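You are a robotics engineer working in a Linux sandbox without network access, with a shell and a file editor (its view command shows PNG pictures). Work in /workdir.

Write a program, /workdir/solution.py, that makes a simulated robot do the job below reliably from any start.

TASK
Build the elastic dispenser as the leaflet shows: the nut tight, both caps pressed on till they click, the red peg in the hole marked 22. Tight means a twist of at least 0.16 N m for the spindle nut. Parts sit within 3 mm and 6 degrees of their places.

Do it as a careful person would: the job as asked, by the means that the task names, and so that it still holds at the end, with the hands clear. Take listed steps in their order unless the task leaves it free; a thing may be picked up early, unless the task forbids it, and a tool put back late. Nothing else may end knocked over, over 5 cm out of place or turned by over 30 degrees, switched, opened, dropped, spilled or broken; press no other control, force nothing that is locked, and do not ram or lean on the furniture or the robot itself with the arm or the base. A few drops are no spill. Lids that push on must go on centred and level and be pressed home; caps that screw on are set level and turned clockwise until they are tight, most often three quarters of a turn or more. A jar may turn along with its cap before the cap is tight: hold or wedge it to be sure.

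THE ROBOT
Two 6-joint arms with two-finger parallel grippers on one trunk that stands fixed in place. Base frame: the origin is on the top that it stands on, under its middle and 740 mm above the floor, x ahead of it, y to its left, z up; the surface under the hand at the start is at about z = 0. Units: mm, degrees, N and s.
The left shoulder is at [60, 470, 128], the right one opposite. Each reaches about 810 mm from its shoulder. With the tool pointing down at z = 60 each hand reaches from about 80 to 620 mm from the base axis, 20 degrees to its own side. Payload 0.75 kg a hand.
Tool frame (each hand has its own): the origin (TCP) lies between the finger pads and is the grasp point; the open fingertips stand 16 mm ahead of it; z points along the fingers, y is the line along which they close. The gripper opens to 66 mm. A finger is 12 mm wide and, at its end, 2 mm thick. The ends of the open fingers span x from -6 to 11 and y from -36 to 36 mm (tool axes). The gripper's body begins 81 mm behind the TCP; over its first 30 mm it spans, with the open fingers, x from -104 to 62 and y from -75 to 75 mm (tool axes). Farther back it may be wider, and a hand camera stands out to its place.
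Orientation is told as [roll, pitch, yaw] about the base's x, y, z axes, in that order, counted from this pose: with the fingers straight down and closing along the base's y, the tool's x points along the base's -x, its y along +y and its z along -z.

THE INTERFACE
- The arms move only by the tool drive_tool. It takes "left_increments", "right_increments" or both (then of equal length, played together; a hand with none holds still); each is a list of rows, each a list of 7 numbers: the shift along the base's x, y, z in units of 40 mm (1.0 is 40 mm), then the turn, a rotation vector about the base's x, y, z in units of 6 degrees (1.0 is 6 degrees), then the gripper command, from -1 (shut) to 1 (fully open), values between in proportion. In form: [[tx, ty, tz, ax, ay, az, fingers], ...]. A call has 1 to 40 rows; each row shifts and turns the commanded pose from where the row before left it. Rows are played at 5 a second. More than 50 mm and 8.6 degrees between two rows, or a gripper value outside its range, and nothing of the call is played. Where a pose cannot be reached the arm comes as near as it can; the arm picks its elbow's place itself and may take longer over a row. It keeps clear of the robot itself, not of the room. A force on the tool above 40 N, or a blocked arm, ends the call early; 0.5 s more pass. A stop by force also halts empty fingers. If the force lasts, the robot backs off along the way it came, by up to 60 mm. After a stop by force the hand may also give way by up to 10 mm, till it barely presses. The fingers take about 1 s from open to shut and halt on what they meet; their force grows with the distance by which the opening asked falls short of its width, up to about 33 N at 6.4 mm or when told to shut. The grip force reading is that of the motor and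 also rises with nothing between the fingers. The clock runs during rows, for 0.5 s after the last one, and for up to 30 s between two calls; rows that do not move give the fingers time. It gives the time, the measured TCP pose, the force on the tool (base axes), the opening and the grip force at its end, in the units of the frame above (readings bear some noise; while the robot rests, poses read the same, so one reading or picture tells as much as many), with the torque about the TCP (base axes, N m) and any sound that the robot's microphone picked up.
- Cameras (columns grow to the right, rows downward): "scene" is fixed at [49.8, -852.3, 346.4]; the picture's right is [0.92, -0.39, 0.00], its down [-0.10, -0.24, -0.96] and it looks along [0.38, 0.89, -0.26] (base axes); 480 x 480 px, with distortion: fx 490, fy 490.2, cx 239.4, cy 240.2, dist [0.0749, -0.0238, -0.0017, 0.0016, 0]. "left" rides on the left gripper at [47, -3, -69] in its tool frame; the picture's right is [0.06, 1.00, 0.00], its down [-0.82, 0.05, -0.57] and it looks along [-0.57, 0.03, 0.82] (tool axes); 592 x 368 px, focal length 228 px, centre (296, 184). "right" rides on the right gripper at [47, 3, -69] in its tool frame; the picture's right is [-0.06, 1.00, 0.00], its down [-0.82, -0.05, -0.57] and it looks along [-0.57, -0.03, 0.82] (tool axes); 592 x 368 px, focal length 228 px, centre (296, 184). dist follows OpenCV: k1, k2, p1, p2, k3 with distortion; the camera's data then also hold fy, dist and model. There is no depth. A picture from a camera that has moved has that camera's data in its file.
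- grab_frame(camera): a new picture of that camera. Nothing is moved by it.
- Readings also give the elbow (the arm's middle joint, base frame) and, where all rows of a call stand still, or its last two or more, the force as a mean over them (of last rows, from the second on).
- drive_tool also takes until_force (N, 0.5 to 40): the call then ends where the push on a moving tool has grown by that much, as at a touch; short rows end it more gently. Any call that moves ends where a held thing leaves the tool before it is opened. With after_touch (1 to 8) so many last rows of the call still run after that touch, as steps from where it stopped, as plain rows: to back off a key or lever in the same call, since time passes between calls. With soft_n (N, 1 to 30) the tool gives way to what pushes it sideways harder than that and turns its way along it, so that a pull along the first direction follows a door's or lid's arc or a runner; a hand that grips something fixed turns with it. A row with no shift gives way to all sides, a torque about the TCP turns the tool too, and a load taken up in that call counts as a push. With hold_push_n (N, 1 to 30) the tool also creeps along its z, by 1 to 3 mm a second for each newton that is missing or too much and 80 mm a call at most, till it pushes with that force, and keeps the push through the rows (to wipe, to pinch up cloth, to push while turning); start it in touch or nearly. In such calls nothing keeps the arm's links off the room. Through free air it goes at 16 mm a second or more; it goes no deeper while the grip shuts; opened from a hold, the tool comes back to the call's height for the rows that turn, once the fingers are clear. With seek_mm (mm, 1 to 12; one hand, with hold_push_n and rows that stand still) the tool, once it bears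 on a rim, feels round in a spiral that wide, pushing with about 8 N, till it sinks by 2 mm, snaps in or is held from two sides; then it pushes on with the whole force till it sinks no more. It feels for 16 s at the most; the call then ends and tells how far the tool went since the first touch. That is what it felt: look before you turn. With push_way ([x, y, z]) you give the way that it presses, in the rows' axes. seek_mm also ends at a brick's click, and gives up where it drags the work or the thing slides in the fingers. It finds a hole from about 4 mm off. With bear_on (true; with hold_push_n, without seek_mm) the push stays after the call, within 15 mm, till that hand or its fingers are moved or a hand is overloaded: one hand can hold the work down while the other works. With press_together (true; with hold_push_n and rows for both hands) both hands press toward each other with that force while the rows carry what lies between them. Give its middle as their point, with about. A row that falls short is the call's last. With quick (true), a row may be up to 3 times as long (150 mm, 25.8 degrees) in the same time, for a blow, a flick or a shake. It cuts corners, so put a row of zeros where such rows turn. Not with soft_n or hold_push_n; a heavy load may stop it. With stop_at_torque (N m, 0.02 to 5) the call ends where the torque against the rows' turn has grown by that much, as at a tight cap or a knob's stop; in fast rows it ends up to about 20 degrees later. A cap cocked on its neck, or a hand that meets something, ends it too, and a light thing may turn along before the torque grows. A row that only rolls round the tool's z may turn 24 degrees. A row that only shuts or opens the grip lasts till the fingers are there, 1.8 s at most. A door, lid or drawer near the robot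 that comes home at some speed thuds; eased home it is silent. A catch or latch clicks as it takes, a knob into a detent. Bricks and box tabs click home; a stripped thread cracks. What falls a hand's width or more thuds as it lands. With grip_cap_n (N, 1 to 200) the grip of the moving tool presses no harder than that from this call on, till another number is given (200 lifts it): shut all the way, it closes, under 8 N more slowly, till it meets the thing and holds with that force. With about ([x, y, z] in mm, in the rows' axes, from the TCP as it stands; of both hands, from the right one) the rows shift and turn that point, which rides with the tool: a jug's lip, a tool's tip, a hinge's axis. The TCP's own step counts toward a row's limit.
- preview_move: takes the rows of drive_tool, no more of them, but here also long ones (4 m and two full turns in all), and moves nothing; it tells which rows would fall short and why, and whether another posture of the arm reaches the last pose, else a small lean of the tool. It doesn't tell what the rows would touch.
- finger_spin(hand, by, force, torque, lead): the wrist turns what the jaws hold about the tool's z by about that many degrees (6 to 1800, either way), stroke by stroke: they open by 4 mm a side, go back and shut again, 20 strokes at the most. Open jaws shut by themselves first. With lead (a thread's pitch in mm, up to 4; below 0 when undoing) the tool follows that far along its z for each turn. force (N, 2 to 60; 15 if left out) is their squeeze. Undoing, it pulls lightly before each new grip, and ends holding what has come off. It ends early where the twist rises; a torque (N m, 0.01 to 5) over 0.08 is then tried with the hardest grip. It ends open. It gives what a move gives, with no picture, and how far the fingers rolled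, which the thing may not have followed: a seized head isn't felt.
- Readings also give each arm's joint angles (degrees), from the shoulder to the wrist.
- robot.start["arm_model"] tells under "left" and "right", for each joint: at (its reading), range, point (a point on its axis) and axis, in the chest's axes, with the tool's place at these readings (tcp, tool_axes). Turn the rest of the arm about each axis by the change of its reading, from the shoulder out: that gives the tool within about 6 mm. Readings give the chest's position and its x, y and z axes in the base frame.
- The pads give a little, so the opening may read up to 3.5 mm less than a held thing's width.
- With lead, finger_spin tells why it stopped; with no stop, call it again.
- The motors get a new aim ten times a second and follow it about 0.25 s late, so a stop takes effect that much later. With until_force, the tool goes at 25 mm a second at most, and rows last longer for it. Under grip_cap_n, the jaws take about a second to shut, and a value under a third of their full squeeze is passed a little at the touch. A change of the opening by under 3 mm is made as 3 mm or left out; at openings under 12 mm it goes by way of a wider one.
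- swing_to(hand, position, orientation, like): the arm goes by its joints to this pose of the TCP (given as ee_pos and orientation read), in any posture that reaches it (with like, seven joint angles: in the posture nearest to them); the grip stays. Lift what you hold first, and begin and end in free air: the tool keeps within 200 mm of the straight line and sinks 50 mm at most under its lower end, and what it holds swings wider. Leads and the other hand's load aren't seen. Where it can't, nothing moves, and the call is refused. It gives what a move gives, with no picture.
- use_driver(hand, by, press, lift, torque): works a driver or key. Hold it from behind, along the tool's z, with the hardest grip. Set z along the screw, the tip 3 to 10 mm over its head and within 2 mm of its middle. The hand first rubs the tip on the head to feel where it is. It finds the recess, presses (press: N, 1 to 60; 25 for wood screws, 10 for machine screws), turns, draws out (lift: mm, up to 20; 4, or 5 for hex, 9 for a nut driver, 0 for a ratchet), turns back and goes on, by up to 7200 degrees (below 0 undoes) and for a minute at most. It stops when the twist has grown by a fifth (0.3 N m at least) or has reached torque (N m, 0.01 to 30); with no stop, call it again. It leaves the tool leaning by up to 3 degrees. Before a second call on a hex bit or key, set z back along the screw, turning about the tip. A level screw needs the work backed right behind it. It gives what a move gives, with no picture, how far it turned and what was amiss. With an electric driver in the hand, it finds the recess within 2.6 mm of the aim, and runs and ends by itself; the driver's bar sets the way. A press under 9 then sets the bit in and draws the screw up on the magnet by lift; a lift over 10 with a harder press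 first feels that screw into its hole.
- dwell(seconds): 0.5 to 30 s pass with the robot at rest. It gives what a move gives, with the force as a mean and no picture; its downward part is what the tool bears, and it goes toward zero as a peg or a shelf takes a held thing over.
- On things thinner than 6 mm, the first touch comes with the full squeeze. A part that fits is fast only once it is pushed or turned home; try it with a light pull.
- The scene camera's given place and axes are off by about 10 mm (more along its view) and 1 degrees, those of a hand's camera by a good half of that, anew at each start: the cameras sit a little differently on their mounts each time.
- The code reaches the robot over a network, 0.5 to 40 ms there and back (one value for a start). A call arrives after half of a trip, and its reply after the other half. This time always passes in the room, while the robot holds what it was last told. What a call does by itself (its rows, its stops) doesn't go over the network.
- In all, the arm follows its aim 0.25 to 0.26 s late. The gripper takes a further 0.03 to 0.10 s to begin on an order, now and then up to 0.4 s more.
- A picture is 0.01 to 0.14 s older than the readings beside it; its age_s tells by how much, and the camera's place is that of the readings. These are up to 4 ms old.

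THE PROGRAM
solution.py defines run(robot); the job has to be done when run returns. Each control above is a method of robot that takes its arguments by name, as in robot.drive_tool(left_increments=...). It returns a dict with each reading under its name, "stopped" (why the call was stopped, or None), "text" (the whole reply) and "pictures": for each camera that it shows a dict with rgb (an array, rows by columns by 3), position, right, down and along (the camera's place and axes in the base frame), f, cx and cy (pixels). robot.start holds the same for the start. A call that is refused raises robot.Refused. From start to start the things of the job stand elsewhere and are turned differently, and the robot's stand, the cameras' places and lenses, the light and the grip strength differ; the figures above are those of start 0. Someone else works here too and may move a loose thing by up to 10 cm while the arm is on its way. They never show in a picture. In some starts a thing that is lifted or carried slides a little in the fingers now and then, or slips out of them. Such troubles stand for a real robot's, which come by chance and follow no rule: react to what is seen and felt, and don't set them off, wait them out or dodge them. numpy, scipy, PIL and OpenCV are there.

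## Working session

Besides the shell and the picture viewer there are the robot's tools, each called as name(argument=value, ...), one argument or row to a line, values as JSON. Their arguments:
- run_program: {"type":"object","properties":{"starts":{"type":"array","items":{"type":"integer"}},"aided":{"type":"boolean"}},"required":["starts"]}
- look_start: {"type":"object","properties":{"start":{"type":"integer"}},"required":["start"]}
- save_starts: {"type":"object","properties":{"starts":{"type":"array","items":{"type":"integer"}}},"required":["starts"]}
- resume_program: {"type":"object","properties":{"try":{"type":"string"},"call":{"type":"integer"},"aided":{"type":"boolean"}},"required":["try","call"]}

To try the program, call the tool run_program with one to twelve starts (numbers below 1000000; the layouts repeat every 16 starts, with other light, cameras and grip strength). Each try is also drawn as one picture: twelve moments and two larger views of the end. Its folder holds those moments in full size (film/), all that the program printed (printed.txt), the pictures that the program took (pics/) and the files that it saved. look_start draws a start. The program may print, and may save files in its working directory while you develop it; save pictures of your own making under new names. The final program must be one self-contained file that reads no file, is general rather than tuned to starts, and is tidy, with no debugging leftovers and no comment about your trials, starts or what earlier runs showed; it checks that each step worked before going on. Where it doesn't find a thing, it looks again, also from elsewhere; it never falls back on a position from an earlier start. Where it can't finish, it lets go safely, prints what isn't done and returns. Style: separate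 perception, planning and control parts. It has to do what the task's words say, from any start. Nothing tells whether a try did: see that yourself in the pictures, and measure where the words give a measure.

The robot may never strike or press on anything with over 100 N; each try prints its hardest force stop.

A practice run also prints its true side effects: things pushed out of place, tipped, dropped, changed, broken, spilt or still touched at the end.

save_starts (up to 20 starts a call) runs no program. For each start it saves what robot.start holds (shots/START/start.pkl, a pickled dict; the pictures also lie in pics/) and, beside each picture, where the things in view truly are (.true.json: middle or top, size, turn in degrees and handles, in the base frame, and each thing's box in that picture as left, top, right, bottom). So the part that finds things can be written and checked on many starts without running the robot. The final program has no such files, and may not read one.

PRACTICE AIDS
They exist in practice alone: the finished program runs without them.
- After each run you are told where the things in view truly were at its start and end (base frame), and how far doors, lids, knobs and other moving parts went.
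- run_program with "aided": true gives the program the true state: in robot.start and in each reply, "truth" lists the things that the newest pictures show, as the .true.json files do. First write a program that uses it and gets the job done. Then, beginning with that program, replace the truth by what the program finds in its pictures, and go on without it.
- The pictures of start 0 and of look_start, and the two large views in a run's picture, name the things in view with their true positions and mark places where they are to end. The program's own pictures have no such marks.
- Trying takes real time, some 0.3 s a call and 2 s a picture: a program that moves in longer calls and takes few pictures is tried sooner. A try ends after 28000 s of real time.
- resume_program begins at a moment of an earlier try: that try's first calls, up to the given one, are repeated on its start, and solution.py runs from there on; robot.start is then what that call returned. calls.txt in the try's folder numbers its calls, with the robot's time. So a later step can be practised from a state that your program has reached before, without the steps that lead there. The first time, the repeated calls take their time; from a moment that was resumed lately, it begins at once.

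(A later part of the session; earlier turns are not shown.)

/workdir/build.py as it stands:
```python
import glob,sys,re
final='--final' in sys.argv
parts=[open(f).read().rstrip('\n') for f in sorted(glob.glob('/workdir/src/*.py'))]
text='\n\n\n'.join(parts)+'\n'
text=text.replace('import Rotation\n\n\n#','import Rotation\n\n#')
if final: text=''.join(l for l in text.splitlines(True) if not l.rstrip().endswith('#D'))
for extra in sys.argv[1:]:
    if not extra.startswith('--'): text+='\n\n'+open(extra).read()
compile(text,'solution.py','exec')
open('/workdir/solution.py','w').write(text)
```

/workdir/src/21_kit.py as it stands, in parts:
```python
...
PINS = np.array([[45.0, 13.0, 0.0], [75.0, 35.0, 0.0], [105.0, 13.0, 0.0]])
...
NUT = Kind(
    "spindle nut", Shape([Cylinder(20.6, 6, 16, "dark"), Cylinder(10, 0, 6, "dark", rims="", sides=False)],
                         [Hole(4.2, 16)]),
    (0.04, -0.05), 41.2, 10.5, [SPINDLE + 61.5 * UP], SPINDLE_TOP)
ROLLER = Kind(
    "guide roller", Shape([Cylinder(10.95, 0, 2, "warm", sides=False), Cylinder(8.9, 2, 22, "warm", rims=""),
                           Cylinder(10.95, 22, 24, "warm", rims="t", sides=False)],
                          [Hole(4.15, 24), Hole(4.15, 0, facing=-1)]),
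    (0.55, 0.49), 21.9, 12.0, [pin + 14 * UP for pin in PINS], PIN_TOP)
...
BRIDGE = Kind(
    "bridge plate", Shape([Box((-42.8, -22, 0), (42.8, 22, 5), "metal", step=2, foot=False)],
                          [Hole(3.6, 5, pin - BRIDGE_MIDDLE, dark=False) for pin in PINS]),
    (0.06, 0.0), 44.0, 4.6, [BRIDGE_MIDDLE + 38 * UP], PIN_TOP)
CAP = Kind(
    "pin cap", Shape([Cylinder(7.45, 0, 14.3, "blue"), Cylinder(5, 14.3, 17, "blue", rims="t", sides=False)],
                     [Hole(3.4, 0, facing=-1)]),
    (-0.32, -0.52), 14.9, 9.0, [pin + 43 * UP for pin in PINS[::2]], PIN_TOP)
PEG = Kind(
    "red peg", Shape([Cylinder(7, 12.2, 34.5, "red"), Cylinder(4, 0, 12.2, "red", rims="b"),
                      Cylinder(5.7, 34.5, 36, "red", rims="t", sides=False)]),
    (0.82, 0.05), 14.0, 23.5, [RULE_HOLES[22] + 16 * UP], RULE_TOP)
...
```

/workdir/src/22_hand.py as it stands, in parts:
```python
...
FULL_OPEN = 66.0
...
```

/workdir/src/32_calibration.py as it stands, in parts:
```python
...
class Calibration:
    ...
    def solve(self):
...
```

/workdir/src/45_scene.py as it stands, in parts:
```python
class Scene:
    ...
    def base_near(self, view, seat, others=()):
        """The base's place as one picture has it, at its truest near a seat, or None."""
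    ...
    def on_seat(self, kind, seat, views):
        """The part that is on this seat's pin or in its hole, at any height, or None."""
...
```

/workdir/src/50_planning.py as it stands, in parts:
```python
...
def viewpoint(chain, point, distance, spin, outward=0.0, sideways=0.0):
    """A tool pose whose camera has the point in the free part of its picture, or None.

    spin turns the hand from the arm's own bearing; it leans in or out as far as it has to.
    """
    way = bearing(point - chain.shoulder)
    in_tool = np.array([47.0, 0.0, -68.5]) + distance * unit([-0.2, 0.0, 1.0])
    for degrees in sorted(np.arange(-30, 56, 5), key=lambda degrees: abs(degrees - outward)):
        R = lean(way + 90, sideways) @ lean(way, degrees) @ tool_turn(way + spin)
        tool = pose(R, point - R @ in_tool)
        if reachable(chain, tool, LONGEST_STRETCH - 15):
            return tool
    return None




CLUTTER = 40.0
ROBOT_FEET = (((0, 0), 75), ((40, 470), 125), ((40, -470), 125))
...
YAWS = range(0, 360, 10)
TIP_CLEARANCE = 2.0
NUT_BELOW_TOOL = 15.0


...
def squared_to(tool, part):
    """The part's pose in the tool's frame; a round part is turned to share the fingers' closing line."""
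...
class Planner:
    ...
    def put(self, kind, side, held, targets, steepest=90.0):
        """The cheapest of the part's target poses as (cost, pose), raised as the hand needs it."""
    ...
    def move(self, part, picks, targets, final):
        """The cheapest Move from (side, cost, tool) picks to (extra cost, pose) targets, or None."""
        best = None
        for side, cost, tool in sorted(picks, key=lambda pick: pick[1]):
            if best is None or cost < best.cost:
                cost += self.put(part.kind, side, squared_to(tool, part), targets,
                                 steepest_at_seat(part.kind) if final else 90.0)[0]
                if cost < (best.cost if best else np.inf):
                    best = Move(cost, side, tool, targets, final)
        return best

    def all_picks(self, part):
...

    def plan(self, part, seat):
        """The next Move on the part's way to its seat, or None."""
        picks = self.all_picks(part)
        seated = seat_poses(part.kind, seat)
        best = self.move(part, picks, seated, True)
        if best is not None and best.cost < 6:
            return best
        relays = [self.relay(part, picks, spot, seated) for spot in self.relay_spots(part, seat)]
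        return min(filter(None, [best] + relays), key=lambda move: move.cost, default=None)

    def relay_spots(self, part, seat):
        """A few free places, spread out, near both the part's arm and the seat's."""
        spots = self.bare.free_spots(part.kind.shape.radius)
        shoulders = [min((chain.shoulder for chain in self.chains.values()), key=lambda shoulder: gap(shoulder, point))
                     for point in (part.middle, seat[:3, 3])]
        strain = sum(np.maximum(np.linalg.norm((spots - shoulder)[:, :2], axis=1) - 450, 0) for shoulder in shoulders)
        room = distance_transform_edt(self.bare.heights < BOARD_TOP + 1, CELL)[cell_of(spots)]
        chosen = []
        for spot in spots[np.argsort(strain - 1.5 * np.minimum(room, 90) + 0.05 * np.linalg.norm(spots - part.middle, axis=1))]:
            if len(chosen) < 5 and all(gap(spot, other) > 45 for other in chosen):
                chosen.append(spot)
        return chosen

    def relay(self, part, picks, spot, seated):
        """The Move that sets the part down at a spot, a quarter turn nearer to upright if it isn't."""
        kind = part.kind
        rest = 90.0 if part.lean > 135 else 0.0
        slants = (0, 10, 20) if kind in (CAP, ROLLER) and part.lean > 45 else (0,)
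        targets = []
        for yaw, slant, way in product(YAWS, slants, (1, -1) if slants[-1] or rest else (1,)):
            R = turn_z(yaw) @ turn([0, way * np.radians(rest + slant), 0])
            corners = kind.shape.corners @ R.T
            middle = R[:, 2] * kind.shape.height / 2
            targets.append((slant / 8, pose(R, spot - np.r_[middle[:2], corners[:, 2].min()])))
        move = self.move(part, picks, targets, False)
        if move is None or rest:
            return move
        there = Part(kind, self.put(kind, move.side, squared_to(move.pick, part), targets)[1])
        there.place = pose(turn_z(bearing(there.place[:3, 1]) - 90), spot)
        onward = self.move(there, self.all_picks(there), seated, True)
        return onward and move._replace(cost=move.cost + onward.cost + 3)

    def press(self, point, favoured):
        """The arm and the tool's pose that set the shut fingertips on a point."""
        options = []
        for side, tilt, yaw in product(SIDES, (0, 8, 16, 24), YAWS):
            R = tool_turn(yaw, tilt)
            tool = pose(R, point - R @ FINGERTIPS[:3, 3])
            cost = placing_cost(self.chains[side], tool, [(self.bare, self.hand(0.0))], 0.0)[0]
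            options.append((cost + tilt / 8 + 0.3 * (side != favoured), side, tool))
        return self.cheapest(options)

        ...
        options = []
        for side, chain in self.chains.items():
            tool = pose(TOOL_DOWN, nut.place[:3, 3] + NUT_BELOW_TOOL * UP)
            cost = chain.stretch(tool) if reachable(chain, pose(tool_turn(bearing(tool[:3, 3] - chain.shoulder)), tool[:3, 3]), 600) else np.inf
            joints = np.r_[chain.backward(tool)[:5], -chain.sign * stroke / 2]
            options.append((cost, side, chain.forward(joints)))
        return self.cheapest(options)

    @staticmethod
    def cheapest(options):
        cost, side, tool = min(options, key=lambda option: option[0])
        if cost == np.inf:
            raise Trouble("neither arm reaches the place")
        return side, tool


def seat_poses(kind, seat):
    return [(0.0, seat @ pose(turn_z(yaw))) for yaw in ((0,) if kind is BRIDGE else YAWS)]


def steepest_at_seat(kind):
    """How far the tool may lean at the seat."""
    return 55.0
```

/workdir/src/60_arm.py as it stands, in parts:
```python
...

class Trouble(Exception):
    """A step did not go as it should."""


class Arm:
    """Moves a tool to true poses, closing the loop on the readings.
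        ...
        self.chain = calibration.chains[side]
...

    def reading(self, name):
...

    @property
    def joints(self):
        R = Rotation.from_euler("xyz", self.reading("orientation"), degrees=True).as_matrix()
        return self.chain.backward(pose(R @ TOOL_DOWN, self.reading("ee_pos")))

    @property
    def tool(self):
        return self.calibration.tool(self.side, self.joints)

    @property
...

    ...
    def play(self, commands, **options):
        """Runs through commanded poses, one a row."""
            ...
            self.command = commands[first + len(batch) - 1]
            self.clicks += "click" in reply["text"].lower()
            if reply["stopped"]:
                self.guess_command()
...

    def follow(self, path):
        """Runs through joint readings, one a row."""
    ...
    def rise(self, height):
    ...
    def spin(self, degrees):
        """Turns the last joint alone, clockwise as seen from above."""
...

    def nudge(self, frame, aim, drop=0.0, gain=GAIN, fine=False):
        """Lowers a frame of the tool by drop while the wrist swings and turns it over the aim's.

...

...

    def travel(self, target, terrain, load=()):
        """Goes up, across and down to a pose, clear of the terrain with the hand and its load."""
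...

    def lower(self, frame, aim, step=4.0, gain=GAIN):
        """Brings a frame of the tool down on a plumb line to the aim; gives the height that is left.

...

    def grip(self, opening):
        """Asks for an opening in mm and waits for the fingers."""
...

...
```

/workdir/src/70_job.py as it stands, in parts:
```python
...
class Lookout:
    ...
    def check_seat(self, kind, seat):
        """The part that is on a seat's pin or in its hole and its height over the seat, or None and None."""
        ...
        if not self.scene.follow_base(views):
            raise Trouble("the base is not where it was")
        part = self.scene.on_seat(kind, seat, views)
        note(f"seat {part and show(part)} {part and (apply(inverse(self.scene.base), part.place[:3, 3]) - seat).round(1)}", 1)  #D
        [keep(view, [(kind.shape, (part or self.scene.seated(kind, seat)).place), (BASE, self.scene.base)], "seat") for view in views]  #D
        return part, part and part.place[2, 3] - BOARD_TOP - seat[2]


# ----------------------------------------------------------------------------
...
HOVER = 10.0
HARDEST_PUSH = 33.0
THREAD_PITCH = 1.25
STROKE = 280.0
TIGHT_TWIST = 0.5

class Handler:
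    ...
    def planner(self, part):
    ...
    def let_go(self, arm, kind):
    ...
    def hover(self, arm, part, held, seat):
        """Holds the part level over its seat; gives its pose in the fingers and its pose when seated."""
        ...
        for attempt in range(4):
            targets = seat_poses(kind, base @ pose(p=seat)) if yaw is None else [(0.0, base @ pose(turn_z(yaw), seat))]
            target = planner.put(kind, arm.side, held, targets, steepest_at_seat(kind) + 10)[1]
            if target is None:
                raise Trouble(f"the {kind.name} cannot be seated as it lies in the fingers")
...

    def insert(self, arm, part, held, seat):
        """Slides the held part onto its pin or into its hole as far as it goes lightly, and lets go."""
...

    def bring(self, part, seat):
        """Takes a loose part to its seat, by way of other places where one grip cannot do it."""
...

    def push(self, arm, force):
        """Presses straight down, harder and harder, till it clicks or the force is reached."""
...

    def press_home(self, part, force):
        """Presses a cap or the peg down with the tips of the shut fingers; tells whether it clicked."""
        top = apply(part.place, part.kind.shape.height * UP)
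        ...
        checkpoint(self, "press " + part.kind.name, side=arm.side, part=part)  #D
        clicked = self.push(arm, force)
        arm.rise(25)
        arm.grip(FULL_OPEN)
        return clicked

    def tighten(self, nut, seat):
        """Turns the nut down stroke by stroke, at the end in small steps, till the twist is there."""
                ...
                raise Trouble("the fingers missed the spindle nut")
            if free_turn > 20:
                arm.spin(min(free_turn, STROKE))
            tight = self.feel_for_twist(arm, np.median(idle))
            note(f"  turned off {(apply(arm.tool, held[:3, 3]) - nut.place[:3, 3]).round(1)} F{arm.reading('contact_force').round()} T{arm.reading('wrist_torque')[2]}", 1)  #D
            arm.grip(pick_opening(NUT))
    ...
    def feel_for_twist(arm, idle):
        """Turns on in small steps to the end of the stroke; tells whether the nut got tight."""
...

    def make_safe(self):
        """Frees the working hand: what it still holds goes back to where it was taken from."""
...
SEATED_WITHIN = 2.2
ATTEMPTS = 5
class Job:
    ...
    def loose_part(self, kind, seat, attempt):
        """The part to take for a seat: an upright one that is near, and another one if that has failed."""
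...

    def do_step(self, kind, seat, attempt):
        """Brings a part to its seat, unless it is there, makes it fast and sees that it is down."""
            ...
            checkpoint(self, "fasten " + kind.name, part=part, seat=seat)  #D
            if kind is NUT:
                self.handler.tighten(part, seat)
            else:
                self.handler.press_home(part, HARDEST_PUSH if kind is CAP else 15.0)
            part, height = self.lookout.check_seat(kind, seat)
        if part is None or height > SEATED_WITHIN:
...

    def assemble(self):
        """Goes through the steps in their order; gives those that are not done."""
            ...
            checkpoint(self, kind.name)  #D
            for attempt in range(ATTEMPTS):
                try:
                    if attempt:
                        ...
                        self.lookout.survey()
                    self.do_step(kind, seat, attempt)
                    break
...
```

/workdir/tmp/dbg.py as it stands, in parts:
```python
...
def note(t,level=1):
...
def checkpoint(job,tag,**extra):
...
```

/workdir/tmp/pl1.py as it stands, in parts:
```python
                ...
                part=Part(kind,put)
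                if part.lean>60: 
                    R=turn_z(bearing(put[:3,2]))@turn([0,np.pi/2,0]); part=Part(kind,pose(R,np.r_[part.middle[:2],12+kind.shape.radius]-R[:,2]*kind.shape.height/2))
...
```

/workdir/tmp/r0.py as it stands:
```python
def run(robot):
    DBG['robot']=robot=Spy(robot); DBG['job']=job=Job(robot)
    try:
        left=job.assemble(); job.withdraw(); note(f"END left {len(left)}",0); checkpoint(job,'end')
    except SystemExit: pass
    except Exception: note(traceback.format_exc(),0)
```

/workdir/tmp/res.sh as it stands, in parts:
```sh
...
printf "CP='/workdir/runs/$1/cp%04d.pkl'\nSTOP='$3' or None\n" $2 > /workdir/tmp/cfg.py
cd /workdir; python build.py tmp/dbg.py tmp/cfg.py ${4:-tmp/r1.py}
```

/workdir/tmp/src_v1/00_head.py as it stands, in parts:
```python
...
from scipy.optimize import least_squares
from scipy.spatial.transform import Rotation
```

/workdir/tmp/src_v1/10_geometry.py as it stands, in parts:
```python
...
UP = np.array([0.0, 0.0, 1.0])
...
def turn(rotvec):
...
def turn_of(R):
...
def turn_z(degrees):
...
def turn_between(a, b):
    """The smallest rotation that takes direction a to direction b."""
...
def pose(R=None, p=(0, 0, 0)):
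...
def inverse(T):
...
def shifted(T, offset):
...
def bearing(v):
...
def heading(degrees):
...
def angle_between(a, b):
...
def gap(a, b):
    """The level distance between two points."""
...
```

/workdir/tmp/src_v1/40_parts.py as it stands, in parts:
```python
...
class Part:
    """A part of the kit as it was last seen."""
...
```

```bash
cd /workdir && awk '/== guide roller/{c++} c==1' runs/023_start0/dbg.txt | head -120
```

```text
473 == guide roller  clock 759.2 cpu 116
478 inspect roller[ 481 -125   24]t3m0.78
478 plan right final True tilt 8 cost 1.5
481 above roller[ 480 -126   26]t2m0.97 moved [-0.1 -0.9  1.6] arm [ 0.8  1.  36. ]
482   lower [-0.7  0.8 27.5] F[ 1. -0.  1.]
483   lower [ 0.1  1.1 22.3] F[ 0. -0.  1.]
484   lower [ 0.1  0.7 16.5] F[-0.  0.  1.]
485   lower [ 1.  -0.9 10.9] F[ 0. -0.  2.]
486   lower [-0.6 -0.2  4.8] F[ 1. -0.  1.]
487   lower [-0.5  0.1 -0.1] F[-0.  0.  1.]
487 at grasp [-0.5  0.1 -0.1]
488 width 18.7 force 33.5
492   in fingers s0.89 n71 turn[-0.  -1.3 -0. ] shift[ 0.2  0.1 -1.1]
492   base near s0.92 n275 d[-0.8  2.5  0.3]
492 hover [-0.3 -4.2 50. ] lean 1.0 yaw 0.0
495   in fingers s0.90 n71 turn[ 0.  -0.2  0. ] shift[ 0.   0.  -0.1]
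495   base near s0.90 n273 d[-0.8  2.7  0.3]
495 hover [-0.8 -0.8 48.9] lean 0.1 yaw -0.0
495 == hover guide roller  clock 791.9 cpu 120
496   lower [-0.4  0.1 12. ] F[1. 0. 1.]
497   lower [-0.6  0.4  8.9] F[1. 0. 1.]
498   lower [0.  1.  7.4] F[0. 0. 9.]
499   lower [0.  1.1 7.4] F[-0.  0. 12.]
500   lower [0.  1.1 7.4] F[-2. -3. 10.]
501   lower [0.  1.1 7.4] F[-3. -3. 13.]
502 entered 7.4 [-0.   1.1 42.4] F[-2. -2. -1.]
505   in fingers s0.89 n70 turn[ 0.1  0.4 -0. ] shift[0.1 0.  0. ]
505   base near s0.94 n283 d[-1.1  2.4  0.1]
505 hover [ 1.5 -3.6 52.3] lean 0.6 yaw 0.0
505 == hover guide roller  clock 801.1 cpu 121
506   lower [ 0.4 -1.  13.3] F[-1.  0.  0.]
507   lower [ 0.5 -0.1 10.6] F[-0.  0.  1.]
508   lower [0. 0. 8.] F[1. 0. 5.]
509   lower [0.6 0.9 7.6] F[ 0.  0. 11.]
510   lower [0.6 1.1 7.6] F[-1. -1. 12.]
511   lower [0.7 1.2 7.6] F[ 0. -1. 13.]
512 entered 7.6 [ 0.3  2.1 42.6] F[-0. -0.  1.]
515   in fingers s0.87 n69 turn[ 0.   0.3 -0. ] shift[ 0.1 -0.  -0.1]
515   base near s0.94 n284 d[-0.8  2.5  0.2]
515 hover [ 0.3 -3.7 52.8] lean 0.5 yaw -0.0
515 == hover guide roller  clock 810.3 cpu 121
516   lower [ 0.8 -0.9 12.8] F[ 2.  1. -0.]
517   lower [-1.1  0.7 10.9] F[-1. -0.  0.]
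518   lower [-0.3  0.7  7.6] F[1. 1. 1.]
519   lower [ 0.8 -1.1  4.1] F[ 0. -0.  1.]
520   lower [ 0.6 -0.7  1.3] F[ 0. -1.  1.]
521   lower [ 0.5 -0.7 -0.3] F[ 0. -0.  2.]
521 entered -0.3 [ 0.1 -1.4 34.7] F[ 0. -0.  2.]
522   lower [ 0.3 -1.7 27.8] F[ 0. -1.  2.]
523   lower [-0.  -1.9 21.6] F[ 0. -1.  1.]
524   lower [ 0.1 -1.8 15.6] F[-0. -1.  2.]
525   lower [-0.1 -1.8 10. ] F[ 0. -1.  1.]
526   lower [-0.3 -1.8  3.3] F[ 0. -0.  1.]
527   lower [-0.3 -1.6  2.2] F[-0. -1.  7.]
528   lower [-0.2 -1.6  2.2] F[-1. -4. 10.]
529   lower [-0.1 -1.5  2.1] F[-2. -4. 13.]
530   lower [ 0.  -1.3  2.1] F[-2. -6. 14.]
531 down 2.1 [ 0.2 -1.2  2.7] F[ 0. -3.  0.]
537 base s0.81 n714 moved [-0.5  2.5 -0. ] -0.1
537 seat None None
537 TROUBLE the guide roller is not down on its seat
565 base s0.62 n1246 moved [ 0.4  0.2 -0. ] -0.4
565 stock plate[ 261 -232   27]t1m0.97 roller[ 489 -168   24]t2m1.10 roller[423 211  24]t4m0.89 roller[ 242 -476   26]t96m0.51 cap[ 326 -239   18]t0m0.89 cap[ 320 -334   22]t1m0.88 peg[527  78  31]t2m0.86
569 base s0.80 n767 moved [-0.8 -1.6  0. ] 0.4
569 seat roller[364 -18  39]t0m0.81 [-0.5  0.1  0.8]
```

```bash
cd /workdir && cp -r src tmp/src_v2 && python - <<'EOF'
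import re
def sub(path, old, new, count=1):
    s=open(path).read(); assert s.count(old)>=1, (path, old[:60]); open(path,'w').write(s.replace(old,new) if count==0 else s.replace(old,new,count))
P='src/50_planning.py'
sub(P,'''    return None




CLUTTER''','''    return None


CLUTTER''')
sub(P,'''TIP_CLEARANCE = 2.0
''','''TIP_CLEARANCE = 2.0
STEEPEST_AT_SEAT = 55.0
''')
sub(P,'''steepest_at_seat(part.kind) if final''','''STEEPEST_AT_SEAT if final''')
s=open(P).read()
a=s.index('    def plan(self, part, seat):'); b=s.index('    def relay_spots(')
s=s[:a]+'''    def plan(self, part, seat):
        """The next Move on the part's way to its seat, or None."""
        picks, seated = self.all_picks(part), seat_poses(part.kind, seat)
        best = self.move(part, picks, seated, True)
        rest = 90 * round(part.lean / 90)
        for rest, enough in ((max(rest - 90, 0), 6), (rest, np.inf))[:1 + (rest > 0)]:
            if best is None or best.cost > enough:
                best = cheapest_move([best] + [self.relay(part, picks, spot, rest, seated)
                                               for spot in self.relay_spots(part, seat)])
        return best

'''+s[b:]
a=s.index('    def relay(self, part'); b=s.index('    def press(')
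s=s[:a]+'''    def relay(self, part, picks, spot, rest, seated):
        """The Move that sets the part down at a spot, leaning by rest; it bears the cost of the further way.

        A part that is being turned over may be let go at a slant and tip the last bit by itself.
        """
        kind, turning = part.kind, part.lean - rest > 45
        slants = (0, 10, 20) if turning and kind in (CAP, ROLLER) else (0,)
        targets = [(slant / 8, resting(kind, turn_z(yaw) @ turn([0, way * np.radians(rest + slant), 0]), spot))
                   for yaw, slant, way in product(YAWS, slants, (1, -1) if turning or rest else (1,))]
        move = self.move(part, picks, targets, False)
        if move is None:
            return None
        R = self.put(kind, move.side, squared_to(move.pick, part), targets)[1][:3, :3]
        axis = {0: UP, 90: heading(bearing(R[:, 2])), 180: -UP}[rest]
        there = Part(kind, resting(kind, turn_between(R[:, 2], axis) @ R, spot))
        picks = self.all_picks(there)
        onward = cheapest_move([self.move(there, picks, seated, True),
                                rest and self.relay(there, picks, spot, rest - 90, seated)])
        return onward and move._replace(cost=move.cost + onward.cost + 3)

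'''+s[b:]
a=s.index('def seat_poses(')
s=s[:a]+'''def cheapest_move(moves):
    return min(filter(None, moves), key=lambda move: move.cost, default=None)


def resting(kind, R, spot):
    """The pose of a part that is turned by R and touches the surface, with its middle over a spot."""
    middle = R[:, 2] * kind.shape.height / 2
    return pose(R, spot - np.r_[middle[:2], (kind.shape.corners @ R[2]).min()])


def seat_poses(kind, seat, yaw=None):
    """A part's poses on its seat, with extra costs that favour a yaw where one is given."""
    turns = (0,) if kind is BRIDGE else range(-180, 180, 10)
    if kind is BRIDGE or yaw is None:
        return [(0.0, seat @ pose(turn_z(degrees))) for degrees in turns]
    return [(abs(degrees) / 4, seat @ pose(turn_z(yaw + degrees))) for degrees in turns]


def likeliest_offset(misses):
    """Where to aim next, after a part has stood on the rim at these offsets from the first aim."""
    if not misses:
        return np.zeros(3)
    offsets = np.stack(np.meshgrid(*[np.arange(-5, 5.1, 0.25)] * 2, 0, indexing="ij"), -1)[:, :, 0]
    chance = np.exp(-(offsets ** 2).sum(2) / (2 * 1.6 ** 2))
    for miss in misses:
        chance *= 1 - 0.85 * np.exp(-(np.linalg.norm((offsets - miss)[..., :2], axis=2) / 1.5) ** 4)
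    return offsets.reshape(-1, 3)[cv2.GaussianBlur(chance, (0, 0), 3).argmax()]
'''
open(P,'w').write(s)

A='src/60_arm.py'
sub(A,'''class Trouble(Exception):
    """A step did not go as it should."""


''','')
sub('src/00_head.py','''import Rotation
''','''import Rotation


class Trouble(Exception):
    """A step did not go as it should."""
''')
sub(A,'''            self.clicks += "click" in reply["text"].lower()
''','''            self.clicks += any(sound in reply["text"].lower() for sound in ("click", "snap"))
''')
s=open(A).read()
a=s.index('    def nudge('); b=s.index('    def travel(')
s=s[:a]+'''    def nudge(self, frame, aim, drop=0.0, gain=GAIN):
        """Lowers a frame of the tool by drop while the wrist swings and turns it over the aim's."""
        def error(joints):
            place = self.calibration.tool(self.side, joints) @ frame
            return np.r_[(aim - place)[:2, 3], turn_of(aim[:3, :3] @ place[:3, :3].T)[2], (aim - place)[2, 3]]

        joints, used = self.joints, [3, 4, 5, 1][:3 + (drop > 0)]
        wanted = error(joints) * (1 - gain, 1 - gain, 1 - gain, 1) + (0, 0, 0, drop)
        if drop:
            joints = self.calibration.joints(self.side, shifted(self.tool, -drop * UP))
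        levers = np.array([error(joints) - error(joints + np.eye(6)[k]) for k in used])
        joints[used] += np.linalg.solve(levers.T[:len(used)], (error(joints) - wanted)[:len(used)])
        self.follow([(self.joints + joints) / 2, joints])

'''+s[b:]
a=s.index('    def lower('); b=s.index('    def grip(')
s=s[:a]+'''    def lower(self, frame, aim, step=4.0, gain=GAIN, force=7.0):
        """Brings a frame of the tool down on a plumb line to the aim; gives the height that is left.

        Where something stops it, it pushes with about that force and is then left bearing only lightly.
        """
        stalls, free, calm = 0, self.bias, self.load
        for _ in range(60):
            height, touching = (self.tool @ frame - aim)[2, 3], self.load - calm > 3.5
            if height < 0.8 or stalls == 4 or (stalls and self.load - calm > force):
                break
            drop = min(step, 2.0 if touching else max(height, 2.0))
            self.nudge(frame, aim, drop, gain * (stalls < 2 and not touching))
            sunk = height - (self.tool @ frame - aim)[2, 3]
            stalls = stalls + 1 if sunk < 0.3 * drop else 0
            if sunk > 0.6 * drop and self.load - calm < 3.5:
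                free, calm = self.bias, (calm + self.load) / 2
            note(f"  lower {(self.tool @ frame - aim)[:3, 3].round(1)} F{self.reading('contact_force').round()}", 2)  #D
        if stalls:
            self.rest(free)
        return height

'''+s[b:]
s=s.replace('''    @property
    def bias(self):''','''    @property
    def load(self):
        """The upward force on the tool."""
        return float(self.reading("contact_force")[2])

    @property
    def bias(self):''')
open(A,'w').write(s)

sub('src/21_kit.py','pin + 43 * UP for pin in PINS[::2]','pin + 44 * UP for pin in PINS[::2]')

J='src/70_job.py'
sub(J,'''            raise Trouble("the base is not where it was")
        part = self.scene.on_seat(kind, seat, views)
''','''            raise Trouble("the base is not where it was")
        for view in views:
            seen = self.scene.base_near(view, seat)
            if seen is not None:
                view.camera = self.scene.base @ inverse(seen) @ view.camera
        part = self.scene.on_seat(kind, seat, views)
''')
sub(J,'TIGHT_TWIST = 0.5','TIGHT_TWIST = 0.26')
sub(J,'''            targets = seat_poses(kind, base @ pose(p=seat)) if yaw is None else [(0.0, base @ pose(turn_z(yaw), seat))]
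            target = planner.put(kind, arm.side, held, targets, steepest_at_seat(kind) + 10)[1]
''','''            targets = seat_poses(kind, base @ pose(p=seat), yaw)
            target = planner.put(kind, arm.side, held, targets, STEEPEST_AT_SEAT + 10)[1]
''')
s=open(J).read()
a=s.index('    def insert('); b=s.index('    def bring(')
s=s[:a]+'''    @staticmethod
    def enter(arm, held, aim, within):
        """Sets the held part down till it gets to the aim, a little aside after each miss; tells whether it did."""
        misses = []
        while arm.lower(held, shifted(aim, likeliest_offset(misses)), 3.0) > within:
            misses.append((arm.tool @ held - aim)[:3, 3])
            note(f"missed {misses[-1].round(1)}", 1)  #D
            if len(misses) == 5:
                return False
            arm.rise(8)
        return True

    def insert(self, arm, part, held, seat):
        """Slides the held part onto its pin or into its hole as far as it goes lightly, and lets go."""
        kind = part.kind
        engaged = max(kind.entry - seat[2] - (3 if kind is NUT else 6), 0)
        for _ in range(3):
            held, aim = self.hover(arm, part, held, seat)
            checkpoint(self, "hover " + kind.name, side=arm.side, part=part, held=held, aim=aim, seat=seat)  #D
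            if self.enter(arm, held, shifted(aim, engaged * UP), 1.5 if kind is NUT else 3.0):
                break
        else:
            raise Trouble(f"the {kind.name} would not go on")
        note(f"entered {(arm.tool @ held - aim)[:3, 3].round(1)} F{arm.reading('contact_force').round()}", 1)  #D
        left = arm.lower(held, shifted(aim, (engaged - 1.5 if kind is NUT else 0.7) * UP), 5.0, gain=0.0)
        note(f"down {left:.1f} {(arm.tool @ held - aim)[:3, 3].round(1)} F{arm.reading('contact_force').round()}", 1)  #D
        self.let_go(arm, kind)

'''+s[b:]
a=s.index('    def push('); b=s.index('    def press_home(')
s=s[:a]+'''    @staticmethod
    def push(arm, force):
        """Presses straight down, harder and harder, till it clicks or the force is reached."""
        start, free, calm, clicks = arm.tool, arm.bias, arm.load, arm.clicks
        for _ in range(40):
            if arm.clicks > clicks or arm.load > min(force + calm, HARDEST_PUSH):
                break
            fix = 0.7 * turn_of(start[:3, :3] @ arm.tool[:3, :3].T)
            shift = 0.7 * (start - arm.tool)[:3, 3] * (1, 1, 0) - 2.5 * UP
            arm.play([pose(turn(fix) @ arm.command[:3, :3], arm.command[:3, 3] + shift)])
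            note(f"  push {(arm.tool - start)[:3, 3].round(1)} lean {angle_between(arm.tool[:3, 2], start[:3, 2]):.1f} F{arm.reading('contact_force').round()} clicks {arm.clicks}", 2)  #D
        arm.rest(free)

'''+s[b:]
s=s.replace('''with the tips of the shut fingers; tells whether it clicked."""''','''with the tips of the shut fingers."""''')
s=s.replace('''        clicked = self.push(arm, force)
        arm.rise(25)
        arm.grip(FULL_OPEN)
        return clicked
''','''        self.push(arm, force)
        arm.rise(25)
        arm.grip(FULL_OPEN)
''')
s=s.replace('''            if free_turn > 20:
                arm.spin(min(free_turn, STROKE))
            tight = self.feel_for_twist(arm, np.median(idle))
''','''            tight = self.stroke(arm, np.median(idle), free_turn)
''')
a=s.index('    @staticmethod\n    def feel_for_twist('); b=s.index('    def make_safe(')
s=s[:a]+'''    @staticmethod
    def stroke(arm, idle, free_turn):
        """Turns the nut on to the end of the stroke, in small steps past free_turn; tells whether it got tight."""
        start, twists = arm.chain.sign * arm.joints[5], [0.0]
        while np.mean(twists[-3:]) < TIGHT_TWIST:
            angle, loaded = arm.chain.sign * arm.joints[5], twists[-1] > 0.09
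            if angle > STROKE / 2 + (20 if loaded else -3) or len(twists) > 150:
                return False
            arm.spin(2.0 if loaded else np.clip(min(start + free_turn, STROKE / 2) - angle, 7, 35))
            twists.append(arm.reading("wrist_torque")[2] - idle)
            if twists[-1] > 0.06: note(f"  q6 {arm.joints[5]:.1f} twist {twists[-1]:.2f} w{arm.opening}", 2)  #D
        return True

'''+s[b:]
a=s.index('    def do_step('); b=s.index('    def assemble(')
s=s[:a]+'''    def clicks(self):
        return sum(arm.clicks for arm in self.lookout.arms.values())

    def fasten(self, part, seat, clicks):
        """Makes the nut, a cap or the peg fast; a cap that has not clicked yet is pressed harder."""
        if part.kind is NUT:
            self.handler.tighten(part, seat)
        else:
            self.handler.press_home(part, HARDEST_PUSH if part.kind is CAP and self.clicks() == clicks else LIGHT_PUSH)

    def do_step(self, kind, seat, attempt):
        """Brings a part to its seat, unless it is there, makes it fast and sees that it is down."""
        scene, clicks = self.lookout.scene, self.clicks()
        part, height = self.lookout.check_seat(kind, seat) if attempt else (None, None)
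        if part is not None:
            scene.loose = [other for other in scene.loose if other.kind is not kind or gap(other.middle, part.middle) > 8]
        if part is None or (height > SEATED_WITHIN and kind not in (NUT, CAP, PEG)):
            scene.loose += [part] * (part is not None)
            self.handler.bring(part or self.loose_part(kind, seat, attempt), seat)
            part, height = self.lookout.check_seat(kind, seat)
        if part is not None and kind in (NUT, CAP, PEG):
            checkpoint(self, "fasten " + kind.name, part=part, seat=seat)  #D
            self.fasten(part, seat, clicks)
            part, height = self.lookout.check_seat(kind, seat)
        if part is None or height > SEATED_WITHIN:
            raise Trouble(f"the {kind.name} is not down on its seat")
        scene.fitted.append((kind, seat))

'''+s[b:]
s=s.replace('HARDEST_PUSH = 33.0','LIGHT_PUSH, HARDEST_PUSH = 15.0, 31.0')
open(J,'w').write(s)
sub('build.py',"text=text.replace('import Rotation\\n\\n\\n#','import Rotation\\n\\n#')\n","")
EOF
export OMP_NUM_THREADS=1 OPENBLAS_NUM_THREADS=1; cat tmp/dev.py | head -30; python build.py tmp/dbg.py tmp/r0.py; sed -i 's/                if part.lean>60: /                if part.lean>135: part=Part(kind,resting(kind,FLIP,np.r_[part.middle[:2],12]))\n                elif part.lean>60: /' tmp/pl1.py; time python tmp/pl1.py 1 4
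```

```text
import glob,pickle,sys,json,os,time
sys.path.insert(0,'/workdir/tmp')
from mont import mont
for _f in sorted(glob.glob('/workdir/src/*.py')): exec(compile(open(_f).read(),_f,'exec'))
np.set_printoptions(precision=2,suppress=True,linewidth=170)
def camT(p): 
    U,_,V=np.linalg.svd(np.c_[p['right'],p['down'],p['along']]); return pose(U@V,p['position'])
def draw(view,items,scale=2,crop=None,gam=0.7):
    im=(255*(view.rgb[:,:,::-1]/255.)**gam).astype(np.uint8); im=im.copy(); im[view.free==0]//=2
    x0,y0=0,0
    if crop: x0,y0,w,h=[int(v) for v in crop]; x0=int(np.clip(x0,0,592-w)); y0=int(np.clip(y0,0,368-h)); im=im[y0:y0+h,x0:x0+w]
    im=cv2.resize(im,None,fx=scale,fy=scale,interpolation=cv2.INTER_CUBIC)
    for k,(sh,T) in enumerate(items):
        m=view.edge_matches(sh,T,[o for j,o in enumerate(items) if j!=k],1.5)
        if m is None: continue
        px=view.project(apply(T,m.points)); ok=(m.trust>0.15)&(np.linalg.norm(px-m.pixels,axis=1)<1)
        for q,o in zip(px,ok): cv2.circle(im,tuple(np.round(((q-[x0,y0]+.5)*scale-.5)*16).astype(int)),14,(255,0,255) if o else (0,0,255),-1,cv2.LINE_AA,4)
    return im
def recal(run):
    LOG,err,base,tr=pickle.load(open(f'/workdir/runs/{run}/log.pkl','rb'))
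    cal=Calibration(); ok=[]
    for s in ('right','left'):
        ok.append(cal.learn([HandView(p,side,q,w,cal) for tag,side,q,w,p,t in LOG if tag=='cal' and side==s]))
    return cal,ok,LOG,tr
1 base [360.0, 30.0, 49.0] -90.0 12: wash l 0/0 c1.9; turn l 0/0 c2.2; roll l 0/0 c2.2; cove*[224   0] r 0/0 c4.8 8s; cove l 0/0 c1.0; nut*[236   0] r 0/0 c4.2 8s; nut l 0/0 c0.5; roll r 16/16 c4.7; roll r 8/8 c3.1; roll r 16/16 c3.6; plat r 0/0 c2.9; cap r 8/8 c2.5; cap*[ 356 -276] r 0/0 c31.5 29s; cap*[ 446 -245] r 40/30 c25.4 24s; cap r 45/45 c13.0 16s; peg l 8/8 c1.8; 
4 base [336.0, 47.0, 49.0] -73.0 12: wash l 0/0 c1.4; turn l 0/0 c1.0; roll l 0/0 c2.2; cove*[224 -60] r 0/0 c5.3 7s; cove l 8/8 c1.3; nut*[224   0] r 0/0 c4.3 9s; nut l 0/0 c0.5; roll r 8/8 c1.6; roll l 16/16 c2.8; roll r 8/8 c1.4; plat r 8/8 c3.1; cap*[248 -96] r 0/0 c32.7 27s; cap*[248 -88] r 40/30 c28.5 18s; cap r 40/50 c15.5 15s; cap r 0/0 c2.1; peg l 8/8 c1.3; 
real	3m15.232s
user	3m8.678s
sys	0m6.374s
```

```bash
cd /workdir && python - <<'EOF'
def sub(path, old, new):
    s=open(path).read(); assert s.count(old)==1, (path, old[:60]); open(path,'w').write(s.replace(old,new))
J='src/70_job.py'
s=open(J).read()
a=s.index('    def fasten('); b=s.index('    def do_step(')
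s=s[:a]+s[b:]
open(J,'w').write(s)
sub(J,'''    def do_step(self, kind, seat, attempt):
        """Brings a part to its seat, unless it is there, makes it fast and sees that it is down."""
        scene, clicks = self.lookout.scene, self.clicks()
''','''    def do_step(self, kind, seat, attempt, clicks):
        """Brings a part to its seat, unless it is there, makes it fast and sees that it is down.

        clicks is the number of clicks that were heard before this step.
        """
        scene = self.lookout.scene
''')
sub(J,'''            self.fasten(part, seat, clicks)
''','''            if kind is NUT:
                self.handler.tighten(part, seat)
            else:
                self.handler.press_home(part, HARDEST_PUSH if kind is CAP and self.clicks() == clicks else LIGHT_PUSH)
''')
sub(J,'''        scene.fitted.append((kind, seat))
''','''        if kind is CAP and self.clicks() == clicks and (attempt < 2 or height > 1):
            raise Trouble("the pin cap has not clicked")
        scene.fitted.append((kind, seat))
''')
sub(J,'''            for attempt in range(ATTEMPTS):
''','''            clicks = self.clicks()
            for attempt in range(ATTEMPTS):
''')
sub(J,'self.do_step(kind, seat, attempt)','self.do_step(kind, seat, attempt, clicks)')
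EOF
python build.py tmp/dbg.py tmp/r0.py
```

```text
(no output)
```

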